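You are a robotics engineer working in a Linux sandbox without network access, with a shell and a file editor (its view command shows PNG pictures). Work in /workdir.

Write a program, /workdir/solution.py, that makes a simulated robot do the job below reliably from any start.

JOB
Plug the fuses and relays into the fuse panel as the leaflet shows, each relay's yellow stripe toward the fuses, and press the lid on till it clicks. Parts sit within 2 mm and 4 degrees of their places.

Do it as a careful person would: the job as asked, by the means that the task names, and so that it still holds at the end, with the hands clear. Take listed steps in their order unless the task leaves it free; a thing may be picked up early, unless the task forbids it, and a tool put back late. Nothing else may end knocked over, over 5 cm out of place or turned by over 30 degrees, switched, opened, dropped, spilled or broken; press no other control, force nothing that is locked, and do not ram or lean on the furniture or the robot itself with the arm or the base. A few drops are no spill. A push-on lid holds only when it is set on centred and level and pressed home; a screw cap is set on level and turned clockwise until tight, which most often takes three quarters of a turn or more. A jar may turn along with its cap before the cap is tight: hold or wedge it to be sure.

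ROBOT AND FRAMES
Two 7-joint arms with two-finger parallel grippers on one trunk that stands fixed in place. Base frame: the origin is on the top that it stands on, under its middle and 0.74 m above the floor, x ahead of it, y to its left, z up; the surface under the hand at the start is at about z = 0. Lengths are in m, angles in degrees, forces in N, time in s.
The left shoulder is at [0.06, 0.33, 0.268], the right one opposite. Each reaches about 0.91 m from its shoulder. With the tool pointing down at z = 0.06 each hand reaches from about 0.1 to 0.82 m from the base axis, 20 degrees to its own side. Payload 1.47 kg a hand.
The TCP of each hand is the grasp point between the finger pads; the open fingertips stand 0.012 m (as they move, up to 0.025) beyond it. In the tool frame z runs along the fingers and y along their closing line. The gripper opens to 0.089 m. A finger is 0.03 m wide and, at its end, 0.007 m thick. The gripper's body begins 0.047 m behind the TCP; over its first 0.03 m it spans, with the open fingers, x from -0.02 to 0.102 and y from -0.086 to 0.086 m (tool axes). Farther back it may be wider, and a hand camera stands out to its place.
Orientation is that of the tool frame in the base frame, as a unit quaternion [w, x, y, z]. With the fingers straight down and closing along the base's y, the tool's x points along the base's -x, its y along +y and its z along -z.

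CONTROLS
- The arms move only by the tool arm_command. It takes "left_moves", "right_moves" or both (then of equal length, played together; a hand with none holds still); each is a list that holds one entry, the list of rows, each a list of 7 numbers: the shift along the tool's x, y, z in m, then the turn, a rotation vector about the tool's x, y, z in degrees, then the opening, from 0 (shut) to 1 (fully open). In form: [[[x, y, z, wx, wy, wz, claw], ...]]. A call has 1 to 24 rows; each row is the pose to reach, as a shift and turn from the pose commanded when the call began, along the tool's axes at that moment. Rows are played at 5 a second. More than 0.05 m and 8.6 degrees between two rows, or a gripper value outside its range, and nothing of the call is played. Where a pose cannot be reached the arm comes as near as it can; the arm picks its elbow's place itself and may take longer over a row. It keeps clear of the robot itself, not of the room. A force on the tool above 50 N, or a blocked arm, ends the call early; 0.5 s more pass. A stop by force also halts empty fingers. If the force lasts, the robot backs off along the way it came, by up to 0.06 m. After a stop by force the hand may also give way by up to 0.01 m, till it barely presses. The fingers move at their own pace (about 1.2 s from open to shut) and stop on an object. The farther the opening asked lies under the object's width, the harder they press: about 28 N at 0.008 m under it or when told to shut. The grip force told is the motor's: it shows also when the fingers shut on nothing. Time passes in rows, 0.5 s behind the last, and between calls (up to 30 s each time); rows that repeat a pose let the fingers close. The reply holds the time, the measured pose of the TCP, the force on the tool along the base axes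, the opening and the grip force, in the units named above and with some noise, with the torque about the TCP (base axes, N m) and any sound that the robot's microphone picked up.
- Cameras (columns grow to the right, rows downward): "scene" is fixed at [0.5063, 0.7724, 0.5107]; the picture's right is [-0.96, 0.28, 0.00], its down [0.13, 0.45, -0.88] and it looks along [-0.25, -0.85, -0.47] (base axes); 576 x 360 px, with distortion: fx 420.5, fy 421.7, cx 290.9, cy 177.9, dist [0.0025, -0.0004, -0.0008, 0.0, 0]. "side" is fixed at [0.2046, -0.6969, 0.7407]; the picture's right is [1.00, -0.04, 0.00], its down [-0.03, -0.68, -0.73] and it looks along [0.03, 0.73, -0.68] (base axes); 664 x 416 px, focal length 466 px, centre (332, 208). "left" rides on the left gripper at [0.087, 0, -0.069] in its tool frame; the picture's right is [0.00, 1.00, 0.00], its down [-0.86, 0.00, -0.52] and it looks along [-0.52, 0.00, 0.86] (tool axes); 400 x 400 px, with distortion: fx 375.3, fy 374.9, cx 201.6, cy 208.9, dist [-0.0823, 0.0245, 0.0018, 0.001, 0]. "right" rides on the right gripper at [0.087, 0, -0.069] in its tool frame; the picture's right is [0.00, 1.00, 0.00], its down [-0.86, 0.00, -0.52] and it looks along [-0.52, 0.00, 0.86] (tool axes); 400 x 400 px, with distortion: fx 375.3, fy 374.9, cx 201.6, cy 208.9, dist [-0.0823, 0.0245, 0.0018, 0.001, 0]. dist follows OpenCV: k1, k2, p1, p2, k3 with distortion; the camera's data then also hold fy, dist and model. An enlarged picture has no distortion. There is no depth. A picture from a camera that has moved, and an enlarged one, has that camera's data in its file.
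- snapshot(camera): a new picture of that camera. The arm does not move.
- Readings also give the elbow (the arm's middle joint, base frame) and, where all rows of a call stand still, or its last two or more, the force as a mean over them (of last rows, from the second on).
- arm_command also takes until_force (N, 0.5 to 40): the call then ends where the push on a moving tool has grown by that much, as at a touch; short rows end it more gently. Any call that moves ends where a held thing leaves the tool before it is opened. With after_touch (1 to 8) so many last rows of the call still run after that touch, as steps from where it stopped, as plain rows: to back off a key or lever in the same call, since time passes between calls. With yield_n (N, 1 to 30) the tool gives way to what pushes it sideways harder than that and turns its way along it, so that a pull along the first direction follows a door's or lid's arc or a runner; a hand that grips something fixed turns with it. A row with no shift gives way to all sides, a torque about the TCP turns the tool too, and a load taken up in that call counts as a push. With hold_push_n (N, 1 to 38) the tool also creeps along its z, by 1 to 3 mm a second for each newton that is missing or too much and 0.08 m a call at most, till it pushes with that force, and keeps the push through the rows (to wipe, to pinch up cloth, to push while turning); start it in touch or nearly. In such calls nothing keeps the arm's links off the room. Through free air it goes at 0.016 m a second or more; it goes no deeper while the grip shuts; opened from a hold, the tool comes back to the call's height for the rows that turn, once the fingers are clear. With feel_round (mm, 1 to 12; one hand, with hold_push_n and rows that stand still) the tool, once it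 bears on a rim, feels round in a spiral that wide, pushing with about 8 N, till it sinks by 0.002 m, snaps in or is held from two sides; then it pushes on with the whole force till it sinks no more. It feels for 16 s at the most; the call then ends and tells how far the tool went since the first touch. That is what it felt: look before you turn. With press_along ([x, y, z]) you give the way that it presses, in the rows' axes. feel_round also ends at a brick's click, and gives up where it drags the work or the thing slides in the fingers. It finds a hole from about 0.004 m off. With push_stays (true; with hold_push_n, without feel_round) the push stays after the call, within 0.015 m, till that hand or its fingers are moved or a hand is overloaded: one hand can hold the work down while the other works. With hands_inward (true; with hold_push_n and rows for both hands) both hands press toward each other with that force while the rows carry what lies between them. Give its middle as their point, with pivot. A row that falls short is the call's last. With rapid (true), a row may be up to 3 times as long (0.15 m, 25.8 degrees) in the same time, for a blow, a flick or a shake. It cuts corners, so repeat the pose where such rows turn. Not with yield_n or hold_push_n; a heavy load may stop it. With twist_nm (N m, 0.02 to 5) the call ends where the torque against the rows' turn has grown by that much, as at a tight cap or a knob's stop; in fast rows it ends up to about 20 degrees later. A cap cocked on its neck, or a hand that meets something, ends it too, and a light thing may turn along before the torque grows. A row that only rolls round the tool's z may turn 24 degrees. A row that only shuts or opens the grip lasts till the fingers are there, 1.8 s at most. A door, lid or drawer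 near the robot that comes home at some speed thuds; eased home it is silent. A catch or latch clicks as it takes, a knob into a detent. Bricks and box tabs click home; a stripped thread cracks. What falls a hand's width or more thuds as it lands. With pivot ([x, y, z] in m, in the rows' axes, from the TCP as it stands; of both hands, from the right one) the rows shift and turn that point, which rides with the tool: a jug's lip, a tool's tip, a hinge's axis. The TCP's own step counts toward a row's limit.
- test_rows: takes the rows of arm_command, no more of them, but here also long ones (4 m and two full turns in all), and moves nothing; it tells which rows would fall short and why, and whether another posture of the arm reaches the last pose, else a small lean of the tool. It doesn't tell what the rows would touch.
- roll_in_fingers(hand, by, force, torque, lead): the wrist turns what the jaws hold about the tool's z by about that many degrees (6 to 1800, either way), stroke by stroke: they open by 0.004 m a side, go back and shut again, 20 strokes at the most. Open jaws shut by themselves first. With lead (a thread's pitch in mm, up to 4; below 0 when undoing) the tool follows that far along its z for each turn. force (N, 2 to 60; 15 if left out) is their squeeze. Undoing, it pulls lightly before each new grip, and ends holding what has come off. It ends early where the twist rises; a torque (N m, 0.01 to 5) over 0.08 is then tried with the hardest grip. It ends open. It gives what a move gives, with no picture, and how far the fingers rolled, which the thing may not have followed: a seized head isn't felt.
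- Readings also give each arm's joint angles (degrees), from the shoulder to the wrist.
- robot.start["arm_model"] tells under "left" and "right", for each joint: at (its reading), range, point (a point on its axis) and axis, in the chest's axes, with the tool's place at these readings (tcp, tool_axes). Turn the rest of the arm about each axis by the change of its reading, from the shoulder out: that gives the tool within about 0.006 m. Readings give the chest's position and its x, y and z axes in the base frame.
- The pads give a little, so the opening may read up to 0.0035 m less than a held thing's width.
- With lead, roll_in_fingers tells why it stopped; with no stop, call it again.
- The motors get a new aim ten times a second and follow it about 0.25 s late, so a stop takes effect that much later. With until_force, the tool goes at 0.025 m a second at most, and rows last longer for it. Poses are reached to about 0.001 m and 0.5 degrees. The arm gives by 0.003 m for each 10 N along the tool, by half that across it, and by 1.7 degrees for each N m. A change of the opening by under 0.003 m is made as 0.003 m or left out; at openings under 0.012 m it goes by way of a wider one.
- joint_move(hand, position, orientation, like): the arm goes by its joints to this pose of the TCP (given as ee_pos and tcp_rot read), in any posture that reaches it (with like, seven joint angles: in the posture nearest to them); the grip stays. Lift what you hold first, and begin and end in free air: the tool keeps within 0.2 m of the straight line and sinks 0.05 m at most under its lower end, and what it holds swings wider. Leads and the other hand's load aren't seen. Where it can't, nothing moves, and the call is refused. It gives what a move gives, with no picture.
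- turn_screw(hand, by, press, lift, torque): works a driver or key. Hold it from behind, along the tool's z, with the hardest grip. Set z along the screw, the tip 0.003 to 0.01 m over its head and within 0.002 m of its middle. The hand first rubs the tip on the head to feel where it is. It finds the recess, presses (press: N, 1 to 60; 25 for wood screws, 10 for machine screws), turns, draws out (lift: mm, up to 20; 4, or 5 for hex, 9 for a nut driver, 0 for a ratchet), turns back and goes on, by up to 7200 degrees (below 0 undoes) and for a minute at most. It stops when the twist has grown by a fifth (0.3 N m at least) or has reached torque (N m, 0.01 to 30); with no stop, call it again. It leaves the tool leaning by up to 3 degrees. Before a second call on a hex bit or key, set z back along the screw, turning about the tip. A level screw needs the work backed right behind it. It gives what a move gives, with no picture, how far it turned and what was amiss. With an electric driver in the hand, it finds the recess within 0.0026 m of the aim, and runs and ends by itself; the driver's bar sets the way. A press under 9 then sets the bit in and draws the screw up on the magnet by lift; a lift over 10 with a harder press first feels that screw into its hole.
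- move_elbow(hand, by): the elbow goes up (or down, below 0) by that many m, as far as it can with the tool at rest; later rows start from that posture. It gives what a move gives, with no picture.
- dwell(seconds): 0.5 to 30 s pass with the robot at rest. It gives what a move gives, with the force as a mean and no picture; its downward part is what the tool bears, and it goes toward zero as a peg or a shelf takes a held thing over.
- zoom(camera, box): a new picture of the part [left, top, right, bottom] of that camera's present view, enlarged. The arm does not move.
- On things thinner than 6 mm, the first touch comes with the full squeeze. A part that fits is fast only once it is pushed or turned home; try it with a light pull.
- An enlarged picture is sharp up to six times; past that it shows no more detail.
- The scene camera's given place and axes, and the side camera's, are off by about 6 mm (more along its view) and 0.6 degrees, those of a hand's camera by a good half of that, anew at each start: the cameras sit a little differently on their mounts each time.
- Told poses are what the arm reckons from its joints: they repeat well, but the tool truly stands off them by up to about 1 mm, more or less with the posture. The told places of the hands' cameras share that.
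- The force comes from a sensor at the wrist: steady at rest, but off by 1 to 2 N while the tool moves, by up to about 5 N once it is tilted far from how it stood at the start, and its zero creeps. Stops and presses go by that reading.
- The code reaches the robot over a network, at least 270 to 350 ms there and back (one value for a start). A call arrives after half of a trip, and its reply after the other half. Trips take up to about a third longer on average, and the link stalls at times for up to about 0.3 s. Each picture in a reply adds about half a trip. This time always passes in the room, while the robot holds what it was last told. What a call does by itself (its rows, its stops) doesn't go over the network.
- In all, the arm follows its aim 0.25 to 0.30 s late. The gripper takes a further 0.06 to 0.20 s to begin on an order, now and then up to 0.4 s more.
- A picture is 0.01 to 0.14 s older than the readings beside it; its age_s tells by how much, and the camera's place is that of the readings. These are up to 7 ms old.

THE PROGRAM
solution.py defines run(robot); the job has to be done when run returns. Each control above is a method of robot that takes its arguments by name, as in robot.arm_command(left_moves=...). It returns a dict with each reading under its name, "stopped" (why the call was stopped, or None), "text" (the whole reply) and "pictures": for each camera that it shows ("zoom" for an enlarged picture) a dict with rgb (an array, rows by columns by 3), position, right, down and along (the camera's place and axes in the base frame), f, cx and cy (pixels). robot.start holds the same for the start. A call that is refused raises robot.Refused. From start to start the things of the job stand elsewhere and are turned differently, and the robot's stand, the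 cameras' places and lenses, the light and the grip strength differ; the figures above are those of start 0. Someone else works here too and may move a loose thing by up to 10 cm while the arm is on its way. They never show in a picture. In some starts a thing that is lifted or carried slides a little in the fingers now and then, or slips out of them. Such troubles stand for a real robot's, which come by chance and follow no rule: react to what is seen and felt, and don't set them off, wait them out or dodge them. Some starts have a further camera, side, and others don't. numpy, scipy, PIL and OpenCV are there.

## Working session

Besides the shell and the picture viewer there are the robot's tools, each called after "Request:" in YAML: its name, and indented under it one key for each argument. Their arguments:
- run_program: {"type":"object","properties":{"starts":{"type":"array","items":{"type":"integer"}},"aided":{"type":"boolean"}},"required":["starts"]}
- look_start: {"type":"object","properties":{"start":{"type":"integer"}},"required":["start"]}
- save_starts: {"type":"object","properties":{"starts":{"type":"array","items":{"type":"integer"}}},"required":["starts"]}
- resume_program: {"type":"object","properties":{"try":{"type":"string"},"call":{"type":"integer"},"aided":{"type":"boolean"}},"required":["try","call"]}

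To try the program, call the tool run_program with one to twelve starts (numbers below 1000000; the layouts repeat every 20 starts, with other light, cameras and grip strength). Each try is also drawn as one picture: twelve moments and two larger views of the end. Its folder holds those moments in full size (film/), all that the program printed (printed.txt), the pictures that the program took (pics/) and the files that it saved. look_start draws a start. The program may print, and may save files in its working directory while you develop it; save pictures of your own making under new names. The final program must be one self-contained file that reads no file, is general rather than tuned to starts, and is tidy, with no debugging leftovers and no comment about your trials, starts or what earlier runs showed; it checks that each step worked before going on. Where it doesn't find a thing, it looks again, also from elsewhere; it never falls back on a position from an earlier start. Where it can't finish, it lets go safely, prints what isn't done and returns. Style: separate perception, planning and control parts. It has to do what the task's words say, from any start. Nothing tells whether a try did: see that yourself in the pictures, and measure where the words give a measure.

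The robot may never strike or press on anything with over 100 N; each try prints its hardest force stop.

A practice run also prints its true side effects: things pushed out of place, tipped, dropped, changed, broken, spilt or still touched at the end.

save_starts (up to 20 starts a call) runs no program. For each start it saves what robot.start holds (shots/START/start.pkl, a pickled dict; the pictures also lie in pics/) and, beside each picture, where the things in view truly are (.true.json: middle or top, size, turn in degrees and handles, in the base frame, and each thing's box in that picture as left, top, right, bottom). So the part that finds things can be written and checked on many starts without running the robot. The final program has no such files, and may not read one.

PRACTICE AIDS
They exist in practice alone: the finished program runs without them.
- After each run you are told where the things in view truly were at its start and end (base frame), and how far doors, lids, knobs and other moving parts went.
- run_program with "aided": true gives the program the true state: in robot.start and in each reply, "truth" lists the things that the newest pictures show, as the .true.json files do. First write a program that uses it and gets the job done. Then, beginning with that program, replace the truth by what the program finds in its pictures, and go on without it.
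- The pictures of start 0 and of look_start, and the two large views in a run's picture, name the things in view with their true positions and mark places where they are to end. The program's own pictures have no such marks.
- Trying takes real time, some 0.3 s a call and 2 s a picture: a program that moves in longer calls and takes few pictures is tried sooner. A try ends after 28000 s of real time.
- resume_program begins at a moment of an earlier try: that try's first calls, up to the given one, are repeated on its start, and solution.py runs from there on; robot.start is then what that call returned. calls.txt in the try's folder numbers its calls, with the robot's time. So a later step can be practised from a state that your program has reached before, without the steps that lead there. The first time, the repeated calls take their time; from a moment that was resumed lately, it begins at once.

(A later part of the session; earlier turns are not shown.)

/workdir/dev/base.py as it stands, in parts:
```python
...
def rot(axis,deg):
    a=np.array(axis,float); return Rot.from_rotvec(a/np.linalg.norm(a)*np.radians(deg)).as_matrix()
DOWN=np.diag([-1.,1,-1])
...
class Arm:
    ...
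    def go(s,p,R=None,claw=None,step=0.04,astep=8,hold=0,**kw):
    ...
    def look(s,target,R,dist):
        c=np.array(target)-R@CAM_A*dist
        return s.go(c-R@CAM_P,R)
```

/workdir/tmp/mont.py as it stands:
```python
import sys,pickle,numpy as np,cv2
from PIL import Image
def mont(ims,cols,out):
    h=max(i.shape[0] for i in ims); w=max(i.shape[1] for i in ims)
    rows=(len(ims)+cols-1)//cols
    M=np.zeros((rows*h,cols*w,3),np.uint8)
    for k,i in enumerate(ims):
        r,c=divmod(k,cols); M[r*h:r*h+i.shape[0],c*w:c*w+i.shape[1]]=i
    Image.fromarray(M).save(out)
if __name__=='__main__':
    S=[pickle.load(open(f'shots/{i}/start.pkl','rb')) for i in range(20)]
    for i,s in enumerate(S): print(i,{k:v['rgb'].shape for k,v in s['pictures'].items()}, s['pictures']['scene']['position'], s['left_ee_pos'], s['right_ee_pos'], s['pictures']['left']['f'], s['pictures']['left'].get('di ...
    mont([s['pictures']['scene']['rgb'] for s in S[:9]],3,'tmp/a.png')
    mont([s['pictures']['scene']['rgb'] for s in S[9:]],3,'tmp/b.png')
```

Request:
run_program:
  starts: [0]
  aided: true

```text
start 0: the program ran to its end; ended at 10 s after 11 calls; force stops 0; side effects: none; picture: runs/003_start0/film.png
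truly, at the start (base frame, m): maxi fuse middle [0.472, 0.114, 0.004], turned -44.0 degrees; maxi fuse middle [0.456, 0.228, 0.004], turned -180.0 degrees; maxi fuse middle [0.362, 0.309, 0.004], turned -51.0 degrees; maxi fuse middle [0.089, 0.062, 0.004], turned 164.0 degrees; maxi fuse middle [0.196, 0.205, 0.004], turned 136.0 degrees; maxi fuse middle [0.4, 0.105, 0.004], turned 137.0 degrees; plug-in relay middle [0.173, -0.29, 0.014], turned -91.0 degrees; plug-in relay middle [0.457, -0.324, 0.014], turned -85.0 degrees; plug-in relay middle [0.225, 0.014, 0.014], turned 19.0 degrees; plug-in relay middle [0.212, -0.131, 0.014], turned 17.0 degrees; fuse panel lid middle [0.428, -0.055, 0.031], turned -92.0 degrees; fuse leaflet middle [0.639, -0.127, 0.133], turned -87.0 degrees
truly, at the end (base frame, m): maxi fuse middle [0.472, 0.114, 0.004], turned -44.0 degrees; maxi fuse middle [0.456, 0.228, 0.004], turned -180.0 degrees; maxi fuse middle [0.362, 0.309, 0.004], turned -51.0 degrees; maxi fuse middle [0.089, 0.062, 0.004], turned 164.0 degrees; maxi fuse middle [0.196, 0.205, 0.004], turned 136.0 degrees; maxi fuse middle [0.4, 0.105, 0.004], turned 137.0 degrees; plug-in relay middle [0.173, -0.29, 0.014], turned -91.0 degrees; plug-in relay middle [0.457, -0.324, 0.014], turned -85.0 degrees; plug-in relay middle [0.225, 0.014, 0.014], turned 19.0 degrees; plug-in relay middle [0.212, -0.131, 0.014], turned 17.0 degrees; fuse panel lid middle [0.428, -0.055, 0.031], turned -92.0 degrees; fuse leaflet middle [0.639, -0.127, 0.133], turned -87.0 degrees; trailer hub middle [0.29, 0.585, 0.03], turned -90.0 degrees
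[68.2, -57.2, -39.4, 129.9, -32.6, 98.5, -141.3]
left_elbow: [0.008, 0.5511, 0.4609]
right_ee_pos: [0.3635, -0.1278, 0.357]
right_tcp_rot: [0.216, -0.001, 0.976, -0.001]
right_wrist_force: [0.4, -0.2, -0.5]
right_torque: [0.03, 0.07, -0.02]
right_opening: 0.0887
right_finger_force: 0.1
right_joint angles: [38.5, -37.9, 3.5, 136.1, -15.9, 63.7, -133.6]
right_elbow: [-0.0511, -0.414, 0.5309]
right joints allow a turn about the tool's z of: [360.0, -80.0]
chest position: [-0.0002, -0.0001, 0.2679]
chest axes: [[1.0, -0.0001, 0.0], [0.0001, 1.0, 0.0], [0.0, 0.0, 1.0]]
taken
{'position': array([ 0.2548, -0.1272,  0.3844]), 'right': array([ 0.e+00,  1.e+00, -1.e-04]), 'down': array([5.595e-01, 1.000e-04, 8.289e-01]), 'along': array([ 8.289e-01, -1.000e-04, -5.595e-01]), 'f': 711.6, 'cx': 402.2, 'cy': 416.8, 'age_s': 0.081, 'rgb': (400, 400, 3)}
{'position': array([ 0.2548, -0.1272,  0.3844]), 'right': array([ 0.e+00,  1.e+00, -2.e-04]), 'down': array([5.595e-01, 2.000e-04, 8.288e-01]), 'along': array([ 8.288e-01, -1.000e-04, -5.595e-01]), 'f': 714.0, 'cx': 4.5, 'cy': 416.8, 'age_s': 0.104, 'rgb': (400, 400, 3)}
{'position': array([ 0.2548, -0.1272,  0.3844]), 'right': array([ 0.e+00,  1.e+00, -1.e-04]), 'down': array([5.595e-01, 1.000e-04, 8.288e-01]), 'along': array([ 8.288e-01, -1.000e-04, -5.595e-01]), 'f': 725.7, 'cx': 403.0, 'cy': 117.8, 'age_s': 0.107, 'rgb': (400, 400, 3)}
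{'position': array([ 0.2548, -0.1272,  0.3844]), 'right': array([ 0.e+00,  1.e+00, -1.e-04]), 'down': array([5.595e-01, 1.000e-04, 8.289e-01]), 'along': array([ 8.289e-01, -1.000e-04, -5.595e-01]), 'f': 729.2, 'cx': 3.2, 'cy': 117.6, 'age_s': 0.08, 'rgb': (400, 400, 3)}
1.94 times; it has an f, cx and cy of its own
time_s: 8.4
left_ee_pos: [0.35, 0.3301, 0.3301]
left_tcp_rot: [0.001, -0.001, 1.0, -0.001]
left_wrist_force: [0.9, -0.2, -0.2]
left_torque: [0.04, 0.13, 0.0]
left_opening: 0.0887
left_finger_force: 0.0
left_joint angles: [68.2, -57.2, -39.4, 129.9, -32.7, 98.5, -141.3]
left_elbow: [0.0072, 0.5512, 0.461]
right_ee_pos: [0.3482, -0.05, 0.2262]
right_tcp_rot: [-0.266, 0.001, 0.964, 0.001]
right_wrist_force: [0.2, 0.4, 0.6]
right_torque: [-0.03, -0.06, 0.06]
right_opening: 0.0887
right_finger_force: 0.1
right_joint angles: [41.0, 7.6, -7.5, 108.3, 17.5, 90.7, -150.5]
right_elbow: [0.133, -0.2758, 0.5521]
right joints allow a turn about the tool's z of: [330.0, -20.0]
chest position: [-0.0002, -0.0001, 0.2679]
chest axes: [[1.0, 0.0001, 0.0], [-0.0001, 1.0, 0.0], [0.0, 0.0, 1.0]]
```

```bash
cd /workdir; ls -R runs/003_start0; head -c 5000 runs/003_start0/printed.txt; cat runs/003_start0/calls.txt
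```

```text
runs/003_start0:
calls.txt
film
film.png
pics
printed.txt
solution.py

runs/003_start0/film:
00_0s.png
01_0s.png
02_0s.png
03_5s.png
04_5s.png
05_5s.png
06_5s.png
07_5s.png
08_5s.png
09_10s.png
10_10s.png
11_10s.png

runs/003_start0/pics:
000_left.json
000_left.png
000_right.json
000_right.png
000_scene.json
000_scene.png
000_side.json
000_side.png
003_right.json
003_right.png
004_zoom.json
004_zoom.png
005_zoom.json
005_zoom.png
006_zoom.json
006_zoom.png
008_zoom.json
008_zoom.png
010_right.json
010_right.png
011_zoom.json
011_zoom.png
012_zoom.json
012_zoom.png
[{'name': 'maxi fuse', 'centre': [0.472, 0.114, 0.004], 'size': [0.009, 0.029, 0.034], 'yaw': -44.0, 'tilt': 90, 'foot_top_z': [0.0, 0.009]}, {'name': 'maxi fuse', 'centre': [0.456, 0.228, 0.004], 'size': [0.009, 0.029, 0.034], 'yaw': -180.0, 'tilt': 90, 'foot_top_z': [0.0, 0.009]}, {'name': 'maxi fuse', 'centre': [0.362, 0.309, 0.004], 'size': [0.009, 0.029, 0.034], 'yaw': -51.0, 'tilt': 90, 'foot_top_z': [0.0, 0.009]}, {'name': 'maxi fuse', 'centre': [0.089, 0.062, 0.004], 'size': [0.009, 0.029, 0.034], 'yaw': 164.0, 'tilt': 90, 'foot_top_z': [0.0, 0.009]}, {'name': 'maxi fuse', 'centre': [0.196, 0.205, 0.004], 'size': [0.009, 0.029, 0.034], 'yaw': 136.0, 'tilt': 90, 'foot_top_z': [0.0, 0.009]}, {'name': 'maxi fuse', 'centre': [0.4, 0.105, 0.004], 'size': [0.009, 0.029, 0.034], 'yaw': 137.0, 'tilt': 90, 'foot_top_z': [0.0, 0.009]}, {'name': 'plug-in relay', 'centre': [0.173, -0.29, 0.014], 'size': [0.028, 0.028, 0.037], 'yaw': -91.0, 'tilt': 90, 'foot_top_z': [0.0, 0.028]}, {'name': 'plug-in relay', 'centre': [0.457, -0.324, 0.014], 'size': [0.028, 0.028, 0.037], 'yaw': -85.0, 'tilt': 90, 'foot_top_z': [0.0, 0.028]}, {'name': 'plug-in relay', 'centre': [0.225, 0.014, 0.014], 'size': [0.028, 0.028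, 0.037], 'yaw': 19.0, 'tilt': 90, 'foot_top_z': [0.0, 0.028]}, {'name': 'plug-in relay', 'centre': [0.212, -0.131, 0.014], 'size': [0.028, 0.028, 0.037], 'yaw': 17.0, 'tilt': 90, 'foot_top_z': [0.0, 0.028]}, {'name': 'fuse panel lid', 'centre': [0.428, -0.055, 0.031], 'size': [0.204, 0.11, 0.061], 'yaw': -92.0, 'tilt': 0, 'foot_top_z': [0.0, 0.061]}, {'name': 'fuse leaflet', 'centre': [0.639, -0.127, 0.133], 'size': [0.42, 0.193, 0.265], 'yaw': -87.0, 'tilt': 0, 'foot_top_z': [0.0, 0.265]}]
['Refused', 'start']
time_s: 1.7
left_ee_pos: [0.3499, 0.3301, 0.3301]
left_tcp_rot: [0.001, -0.001, 1.0, -0.001]
left_wrist_force: [0.7, -0.8, -0.6]
left_torque: [0.12, 0.11, 0.0]
left_opening: 0.0887
left_finger_force: 0.0
left_joint angles: [68.1, -57.3, -39.4, 130.0, -32.7, 98.5, -141.3]
left_elbow: [0.0069, 0.551, 0.461]
right_ee_pos: [0.3847, -0.0718, 0.3322]
right_tcp_rot: [0.0, -0.001, 1.0, 0.0]
right_wrist_force: [-0.1, 0.2, -0.1]
right_torque: [-0.02, -0.01, -0.01]
right_opening: 0.0887
right_finger_force: 0.0
right_joint angles: [40.9, -12.5, -2.2, 113.0, -0.5, 79.5, -141.2]
right_elbow: [0.052, -0.3389, 0.565]
left joints allow a turn about the tool's z of: [80.0, -360.0]
chest position: [-0.0002, -0.0001, 0.2679]
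chest axes: [[1.0, 0.0001, 0.0], [-0.0001, 1.0, 0.0], [0.0, 0.0, 1.0]]
dict_keys(['stopped', 'text', 'time_s', 'left_ee_pos', 'left_tcp_rot', 'left_wrist_force', 'left_torque', 'left_opening', 'left_finger_force', 'left_joint angles', 'left_elbow', 'right_ee_pos', 'right_tcp_rot', 'right_wrist_force', 'right_torque', 'right_opening', 'right_finger_force', 'right_joint angles', 'right_elbow', "left joints allow a turn about the tool's z of", 'chest position', 'chest axes', 'truth', 'pictures']) dict_keys([])
time_s: 3.5
left_ee_pos: [0.35, 0.3299, 0.3301]
left_tcp_rot: [0.001, 0.0, 1.0, -0.001]
left_wrist_force: [0.6, 0.0, -0.4]
left_torque: [0.0, 0.09, 0.0]
left_opening: 0.0887
left_finger_force: 0.0
left_joint angles: [68.2, -57.2, -39.4, 129.9, -32.6, 98.5, -141.3]
left_elbow: [0.008, 0.5511, 0.4609]
right_ee_pos: [0.3635, -0.1278, 0.357]
right_tcp_rot: [0.216, -0.001, 0.976, -0.001]
right_wrist_force: [0.4, -0.2, -0.5]
right_torque: [0.03, 0.07, -0.02]
right_opening: 0.0887
right_finger_force: 0.1
right_joint angles: [38.5, -37.9, 3.5, 136.1, -15.9, 63.7, -133.6]
right_elbow: [-0.0511, -0.414, 0.5309]
right joints allow a turn about the tool's z of: [360.0, -80.0]
chest position: [-0.0002, -0.0001, 0.2679]
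chest axes: [[1.0, -0.0001, 0.0], [0.0001, 1.0, 0.0], [0.0, 0.0, 1.0]]
taken
{'position': array([ 0.2548, -0.1272,  0.3844]), 'right': array([ 0.e+00,  1.e+00, -1.e-04]), 'down': array([5.595e-01, 1.000e-04, 8.289e-01]), 'along': array([ 8.289e-01, -1.000e-04, -5.595e-01]), 'f': 711.6, 'cx': 402.2, 'cy': 416.8, 'age_s': 0.081, 'rgb': (400, 400, 3)}
{'position': array([ 0.2548, -0.1272,  0.3844]), 'right': array([ 0.e+00,  1.e+00, -2.e-04]), 'down': array([5.595e-01, 2.000e-04, 8.288e-01]), 'along': array([ 8.288e-01, -1.000e-04, -5.595e-01]), 'f': 714.0, 'cx': 4.5, 'cy': 416.8, 'age_s': 0.104, 'rgb': (400, 400, 3)}
{'position': array([ 0.2548, -0.1272,  0.3844]), 'right': array([ 0.e+00,  1.e+00, -1.e-04]), 'down': array([5.595e-01, 1.000e-04, 8.288e-01]), 'along': array([ 8.288e-01, -1.000e-04, -5.595e-01]), 'f': 725.7, 'cx': 403.0, 'cy': 117.8, 'age_s': 0.107, 'rgb': (400, 400, 3)}
{'position': array([ 0.2548, -0.1272,  0.3844]), 'right': array([ 0.e+00,  1.e+00, -1.e-04]), 'down': array([5.595e-01, 1.000e-04, 8.289e-01]), 'along': array([ 8.289e-01, -1.000e-04, -5.595e-01]), 'f': 729.2, 'cx': 3.2, 'cy': 117.6, 'age_s': 0.08, 'rgb': (400, 400, 3)}
1.94 times; it has an f, cx and cy of its own
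time_s: 8.4
left_ee_pos: [0.35, 0.3301, 0.3301]
left_tcp_rot: [0.001, -0.001, 1.0, -0.001]
left_wrist_force1 1.7 s arm_command
2 3.5 s arm_command
3 3.8 s snapshot
4 4.4 s zoom
5 4.8 s zoom
6 5.4 s zoom
7 6.0 s zoom
8 8.4 s arm_command
9 8.8 s snapshot
10 9.3 s zoom
11 9.8 s zoom
```

View /workdir/runs/003_start0/film.png

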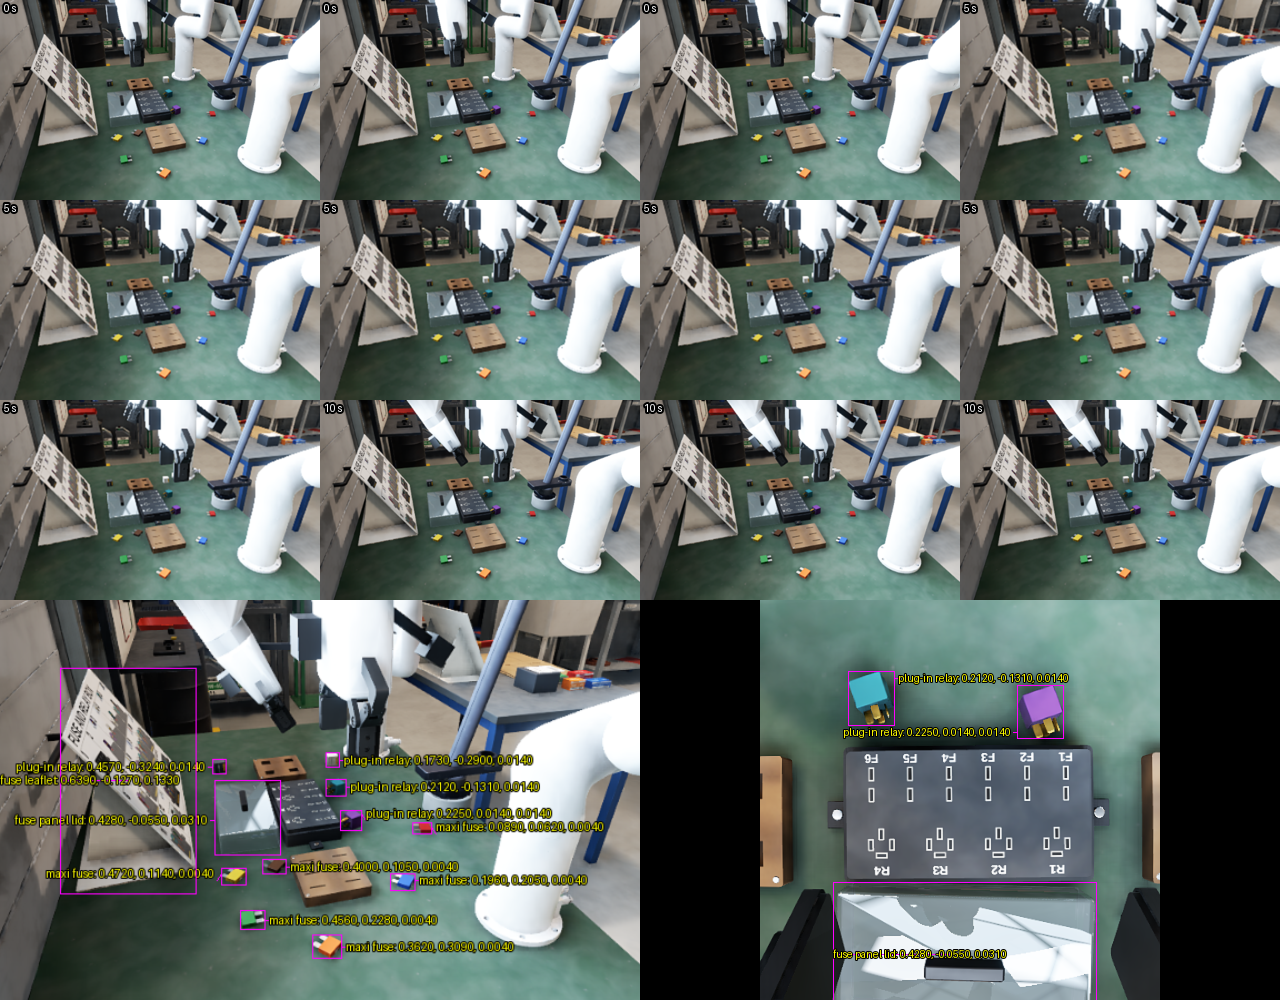

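```bash
cd /workdir; cat > tmp/m.py <<'E'
import sys,numpy as np
from PIL import Image
sys.path.insert(0,'/workdir/tmp')
from mont import mont
# usage: m.py out cols scale rot180 files...
out,cols,sc,r=sys.argv[1],int(sys.argv[2]),float(sys.argv[3]),int(sys.argv[4])
ims=[]
from PIL import ImageDraw
for f in sys.argv[5:]:
    i=Image.open(f).convert('RGB'); 
    if r: i=i.rotate(180)
    i=i.resize((int(i.width*sc),int(i.height*sc)),Image.BICUBIC)
    ImageDraw.Draw(i).text((2,2),f.split('/')[-1],fill=(255,0,255))
    ims.append(np.array(i))
mont(ims,cols,out)
E
P=runs/003_start0/pics; python3 tmp/m.py tmp/a.png 2 2 1 $P/008_zoom.png $P/006_zoom.png $P/005_zoom.png $P/004_zoom.png;  python3 tmp/m.py tmp/b.png 2 2 1 $P/003_right.png $P/010_right.png $P/011_zoom.png $P/012_zoom.png
```

```text
(no output)
```

View /workdir/tmp/a.png

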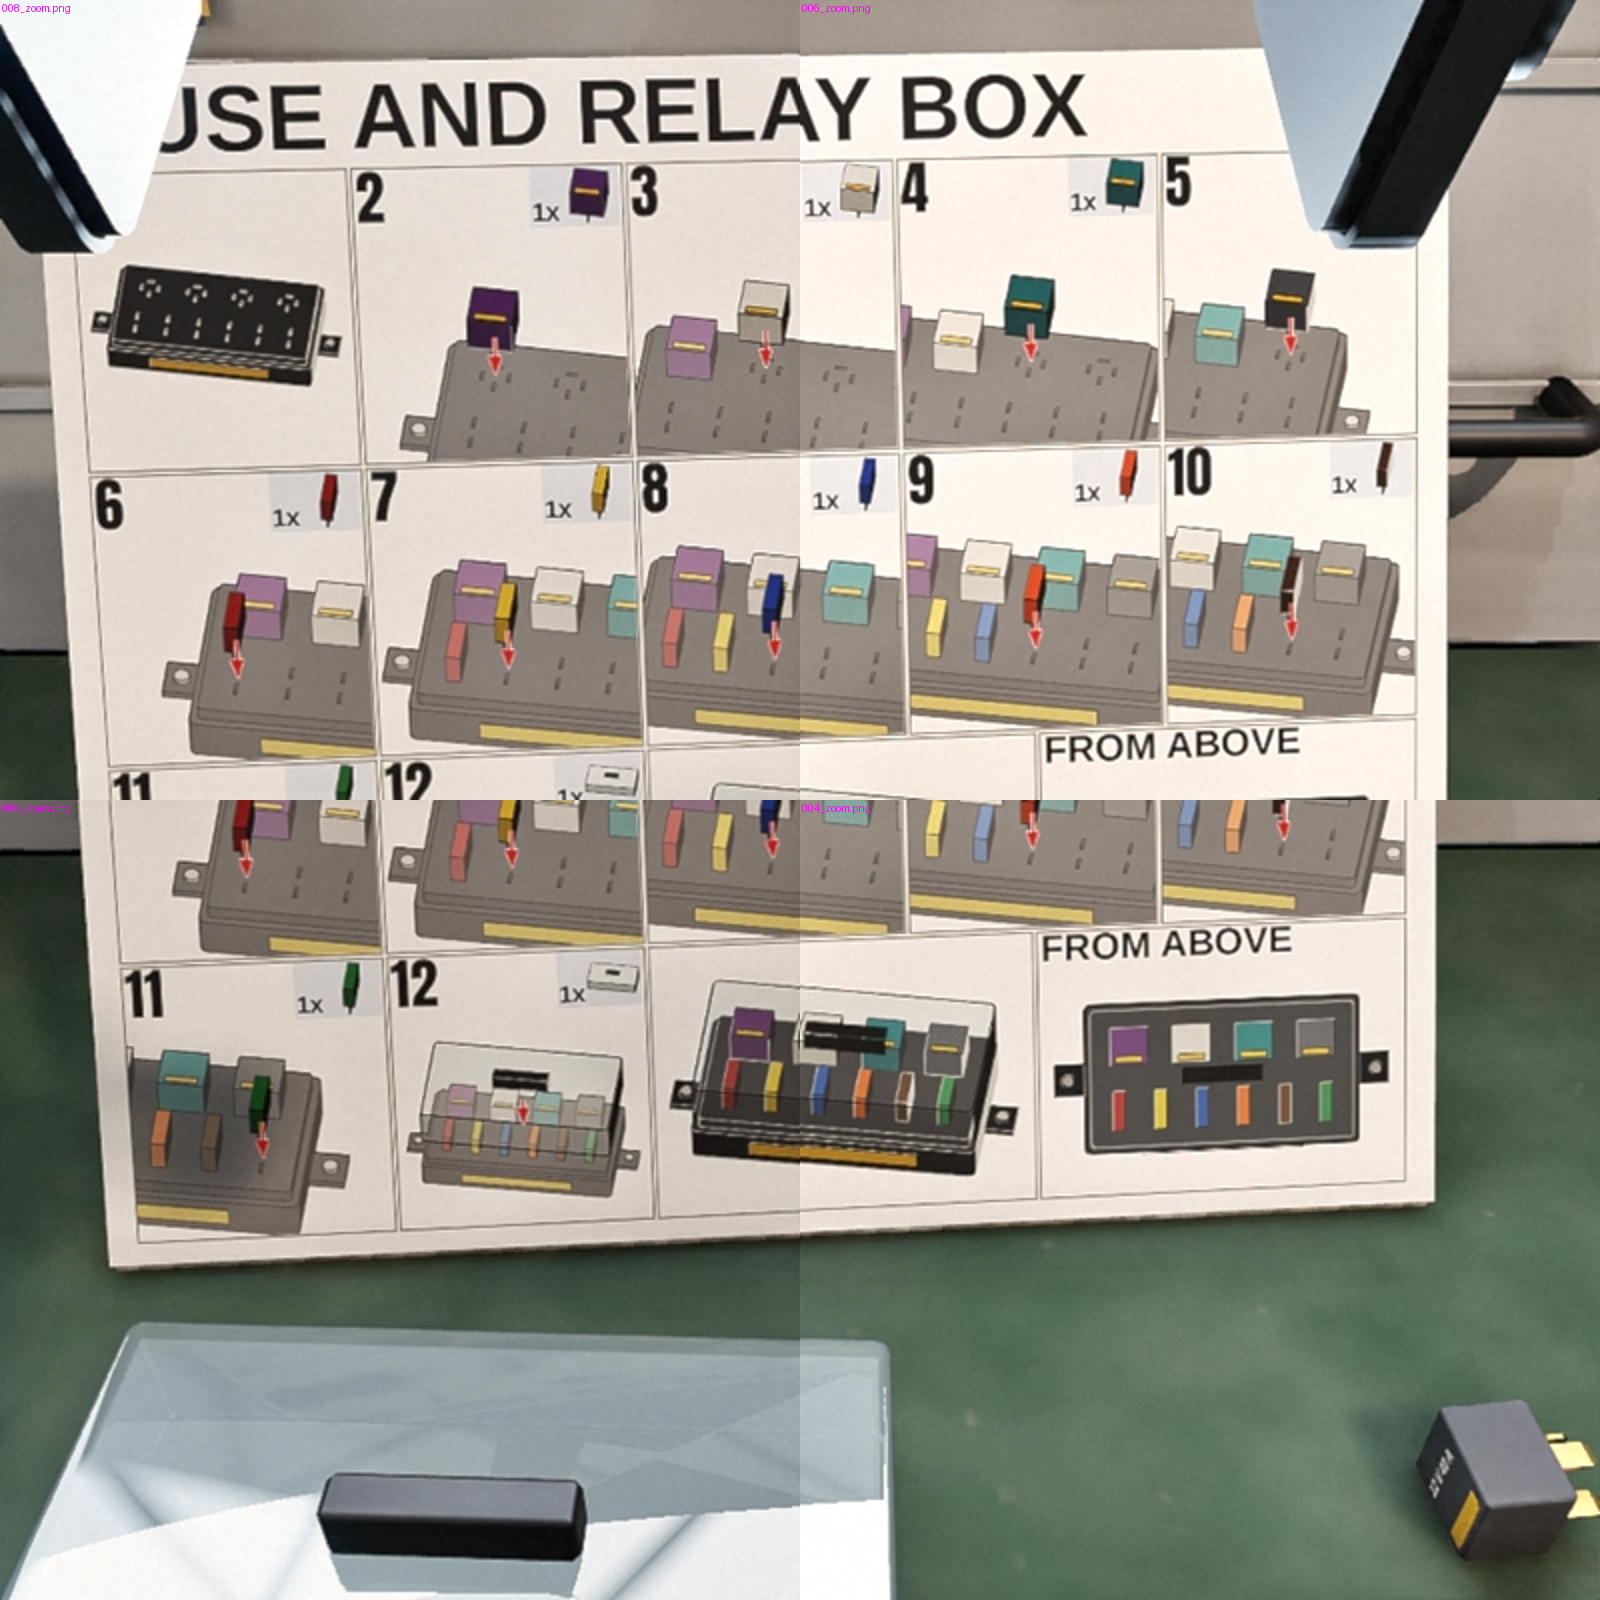

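View /workdir/tmp/b.png

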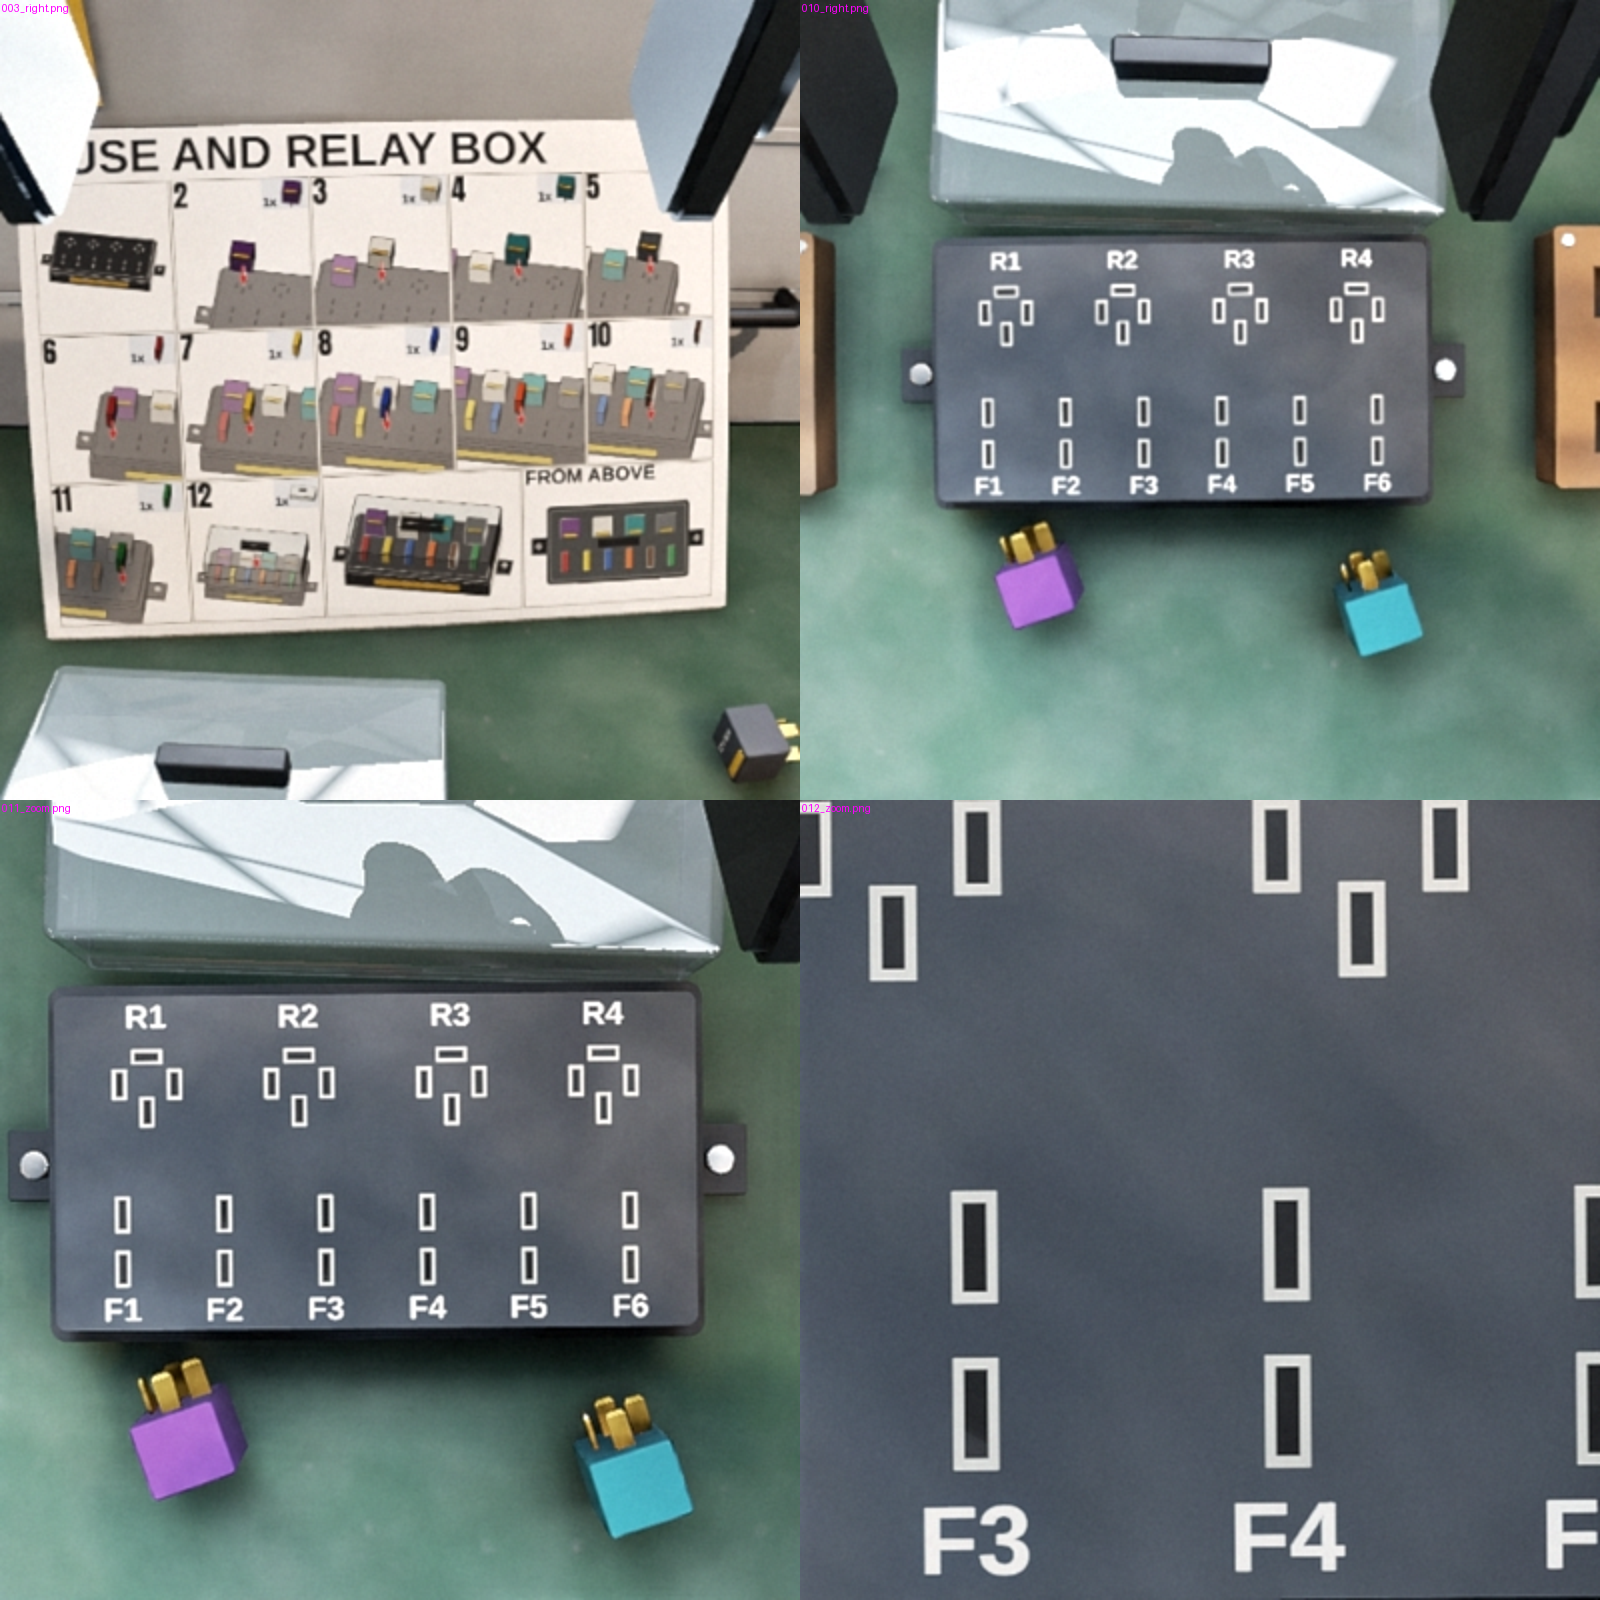

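```bash
cd /workdir; cat > dev/e2.py <<'E'
def run(robot):
    L=Arm(robot,'left'); Rr=Arm(robot,'right')
    T=robot.start['truth']
    lf=[t for t in T if 'leaflet' in t['name']][0]['centre']
    R=rot([0,1,0],31)@DOWN
    Rr.go([0.36,-0.36,0.36]) if abs(Rr.p[1])<0.5 else Rr.go([0.36,-0.45,0.36])
    L.go([0.36,0.36,0.36])
    # survey, straight down
    for A,sg in ((L,1),(Rr,-1)):
        for (x,y) in ((0.38,0.33),(0.2,0.3),(0.2,0.0),(0.36,0.0)):
            o=A.look([x,sg*y,0],R,0.46,)
            print(A.side,x,y,np.round(A.mp-A.p,4),A.q)
            robot.snapshot(camera=A.side)
        if A is L: A.go([0.33,0.36,0.36],DOWN)
    R=rot([0,1,0],-20)@DOWN
    o=Rr.look([lf[0],lf[1],0.12],R,0.47)
    print(np.round(Rr.mp-Rr.p,4),Rr.q)
    o=robot.snapshot(camera='right')
    robot.zoom(camera='right',box=[20,70,170,220])
E
cat dev/base.py dev/e2.py > solution.py
```

```text
(no output)
```

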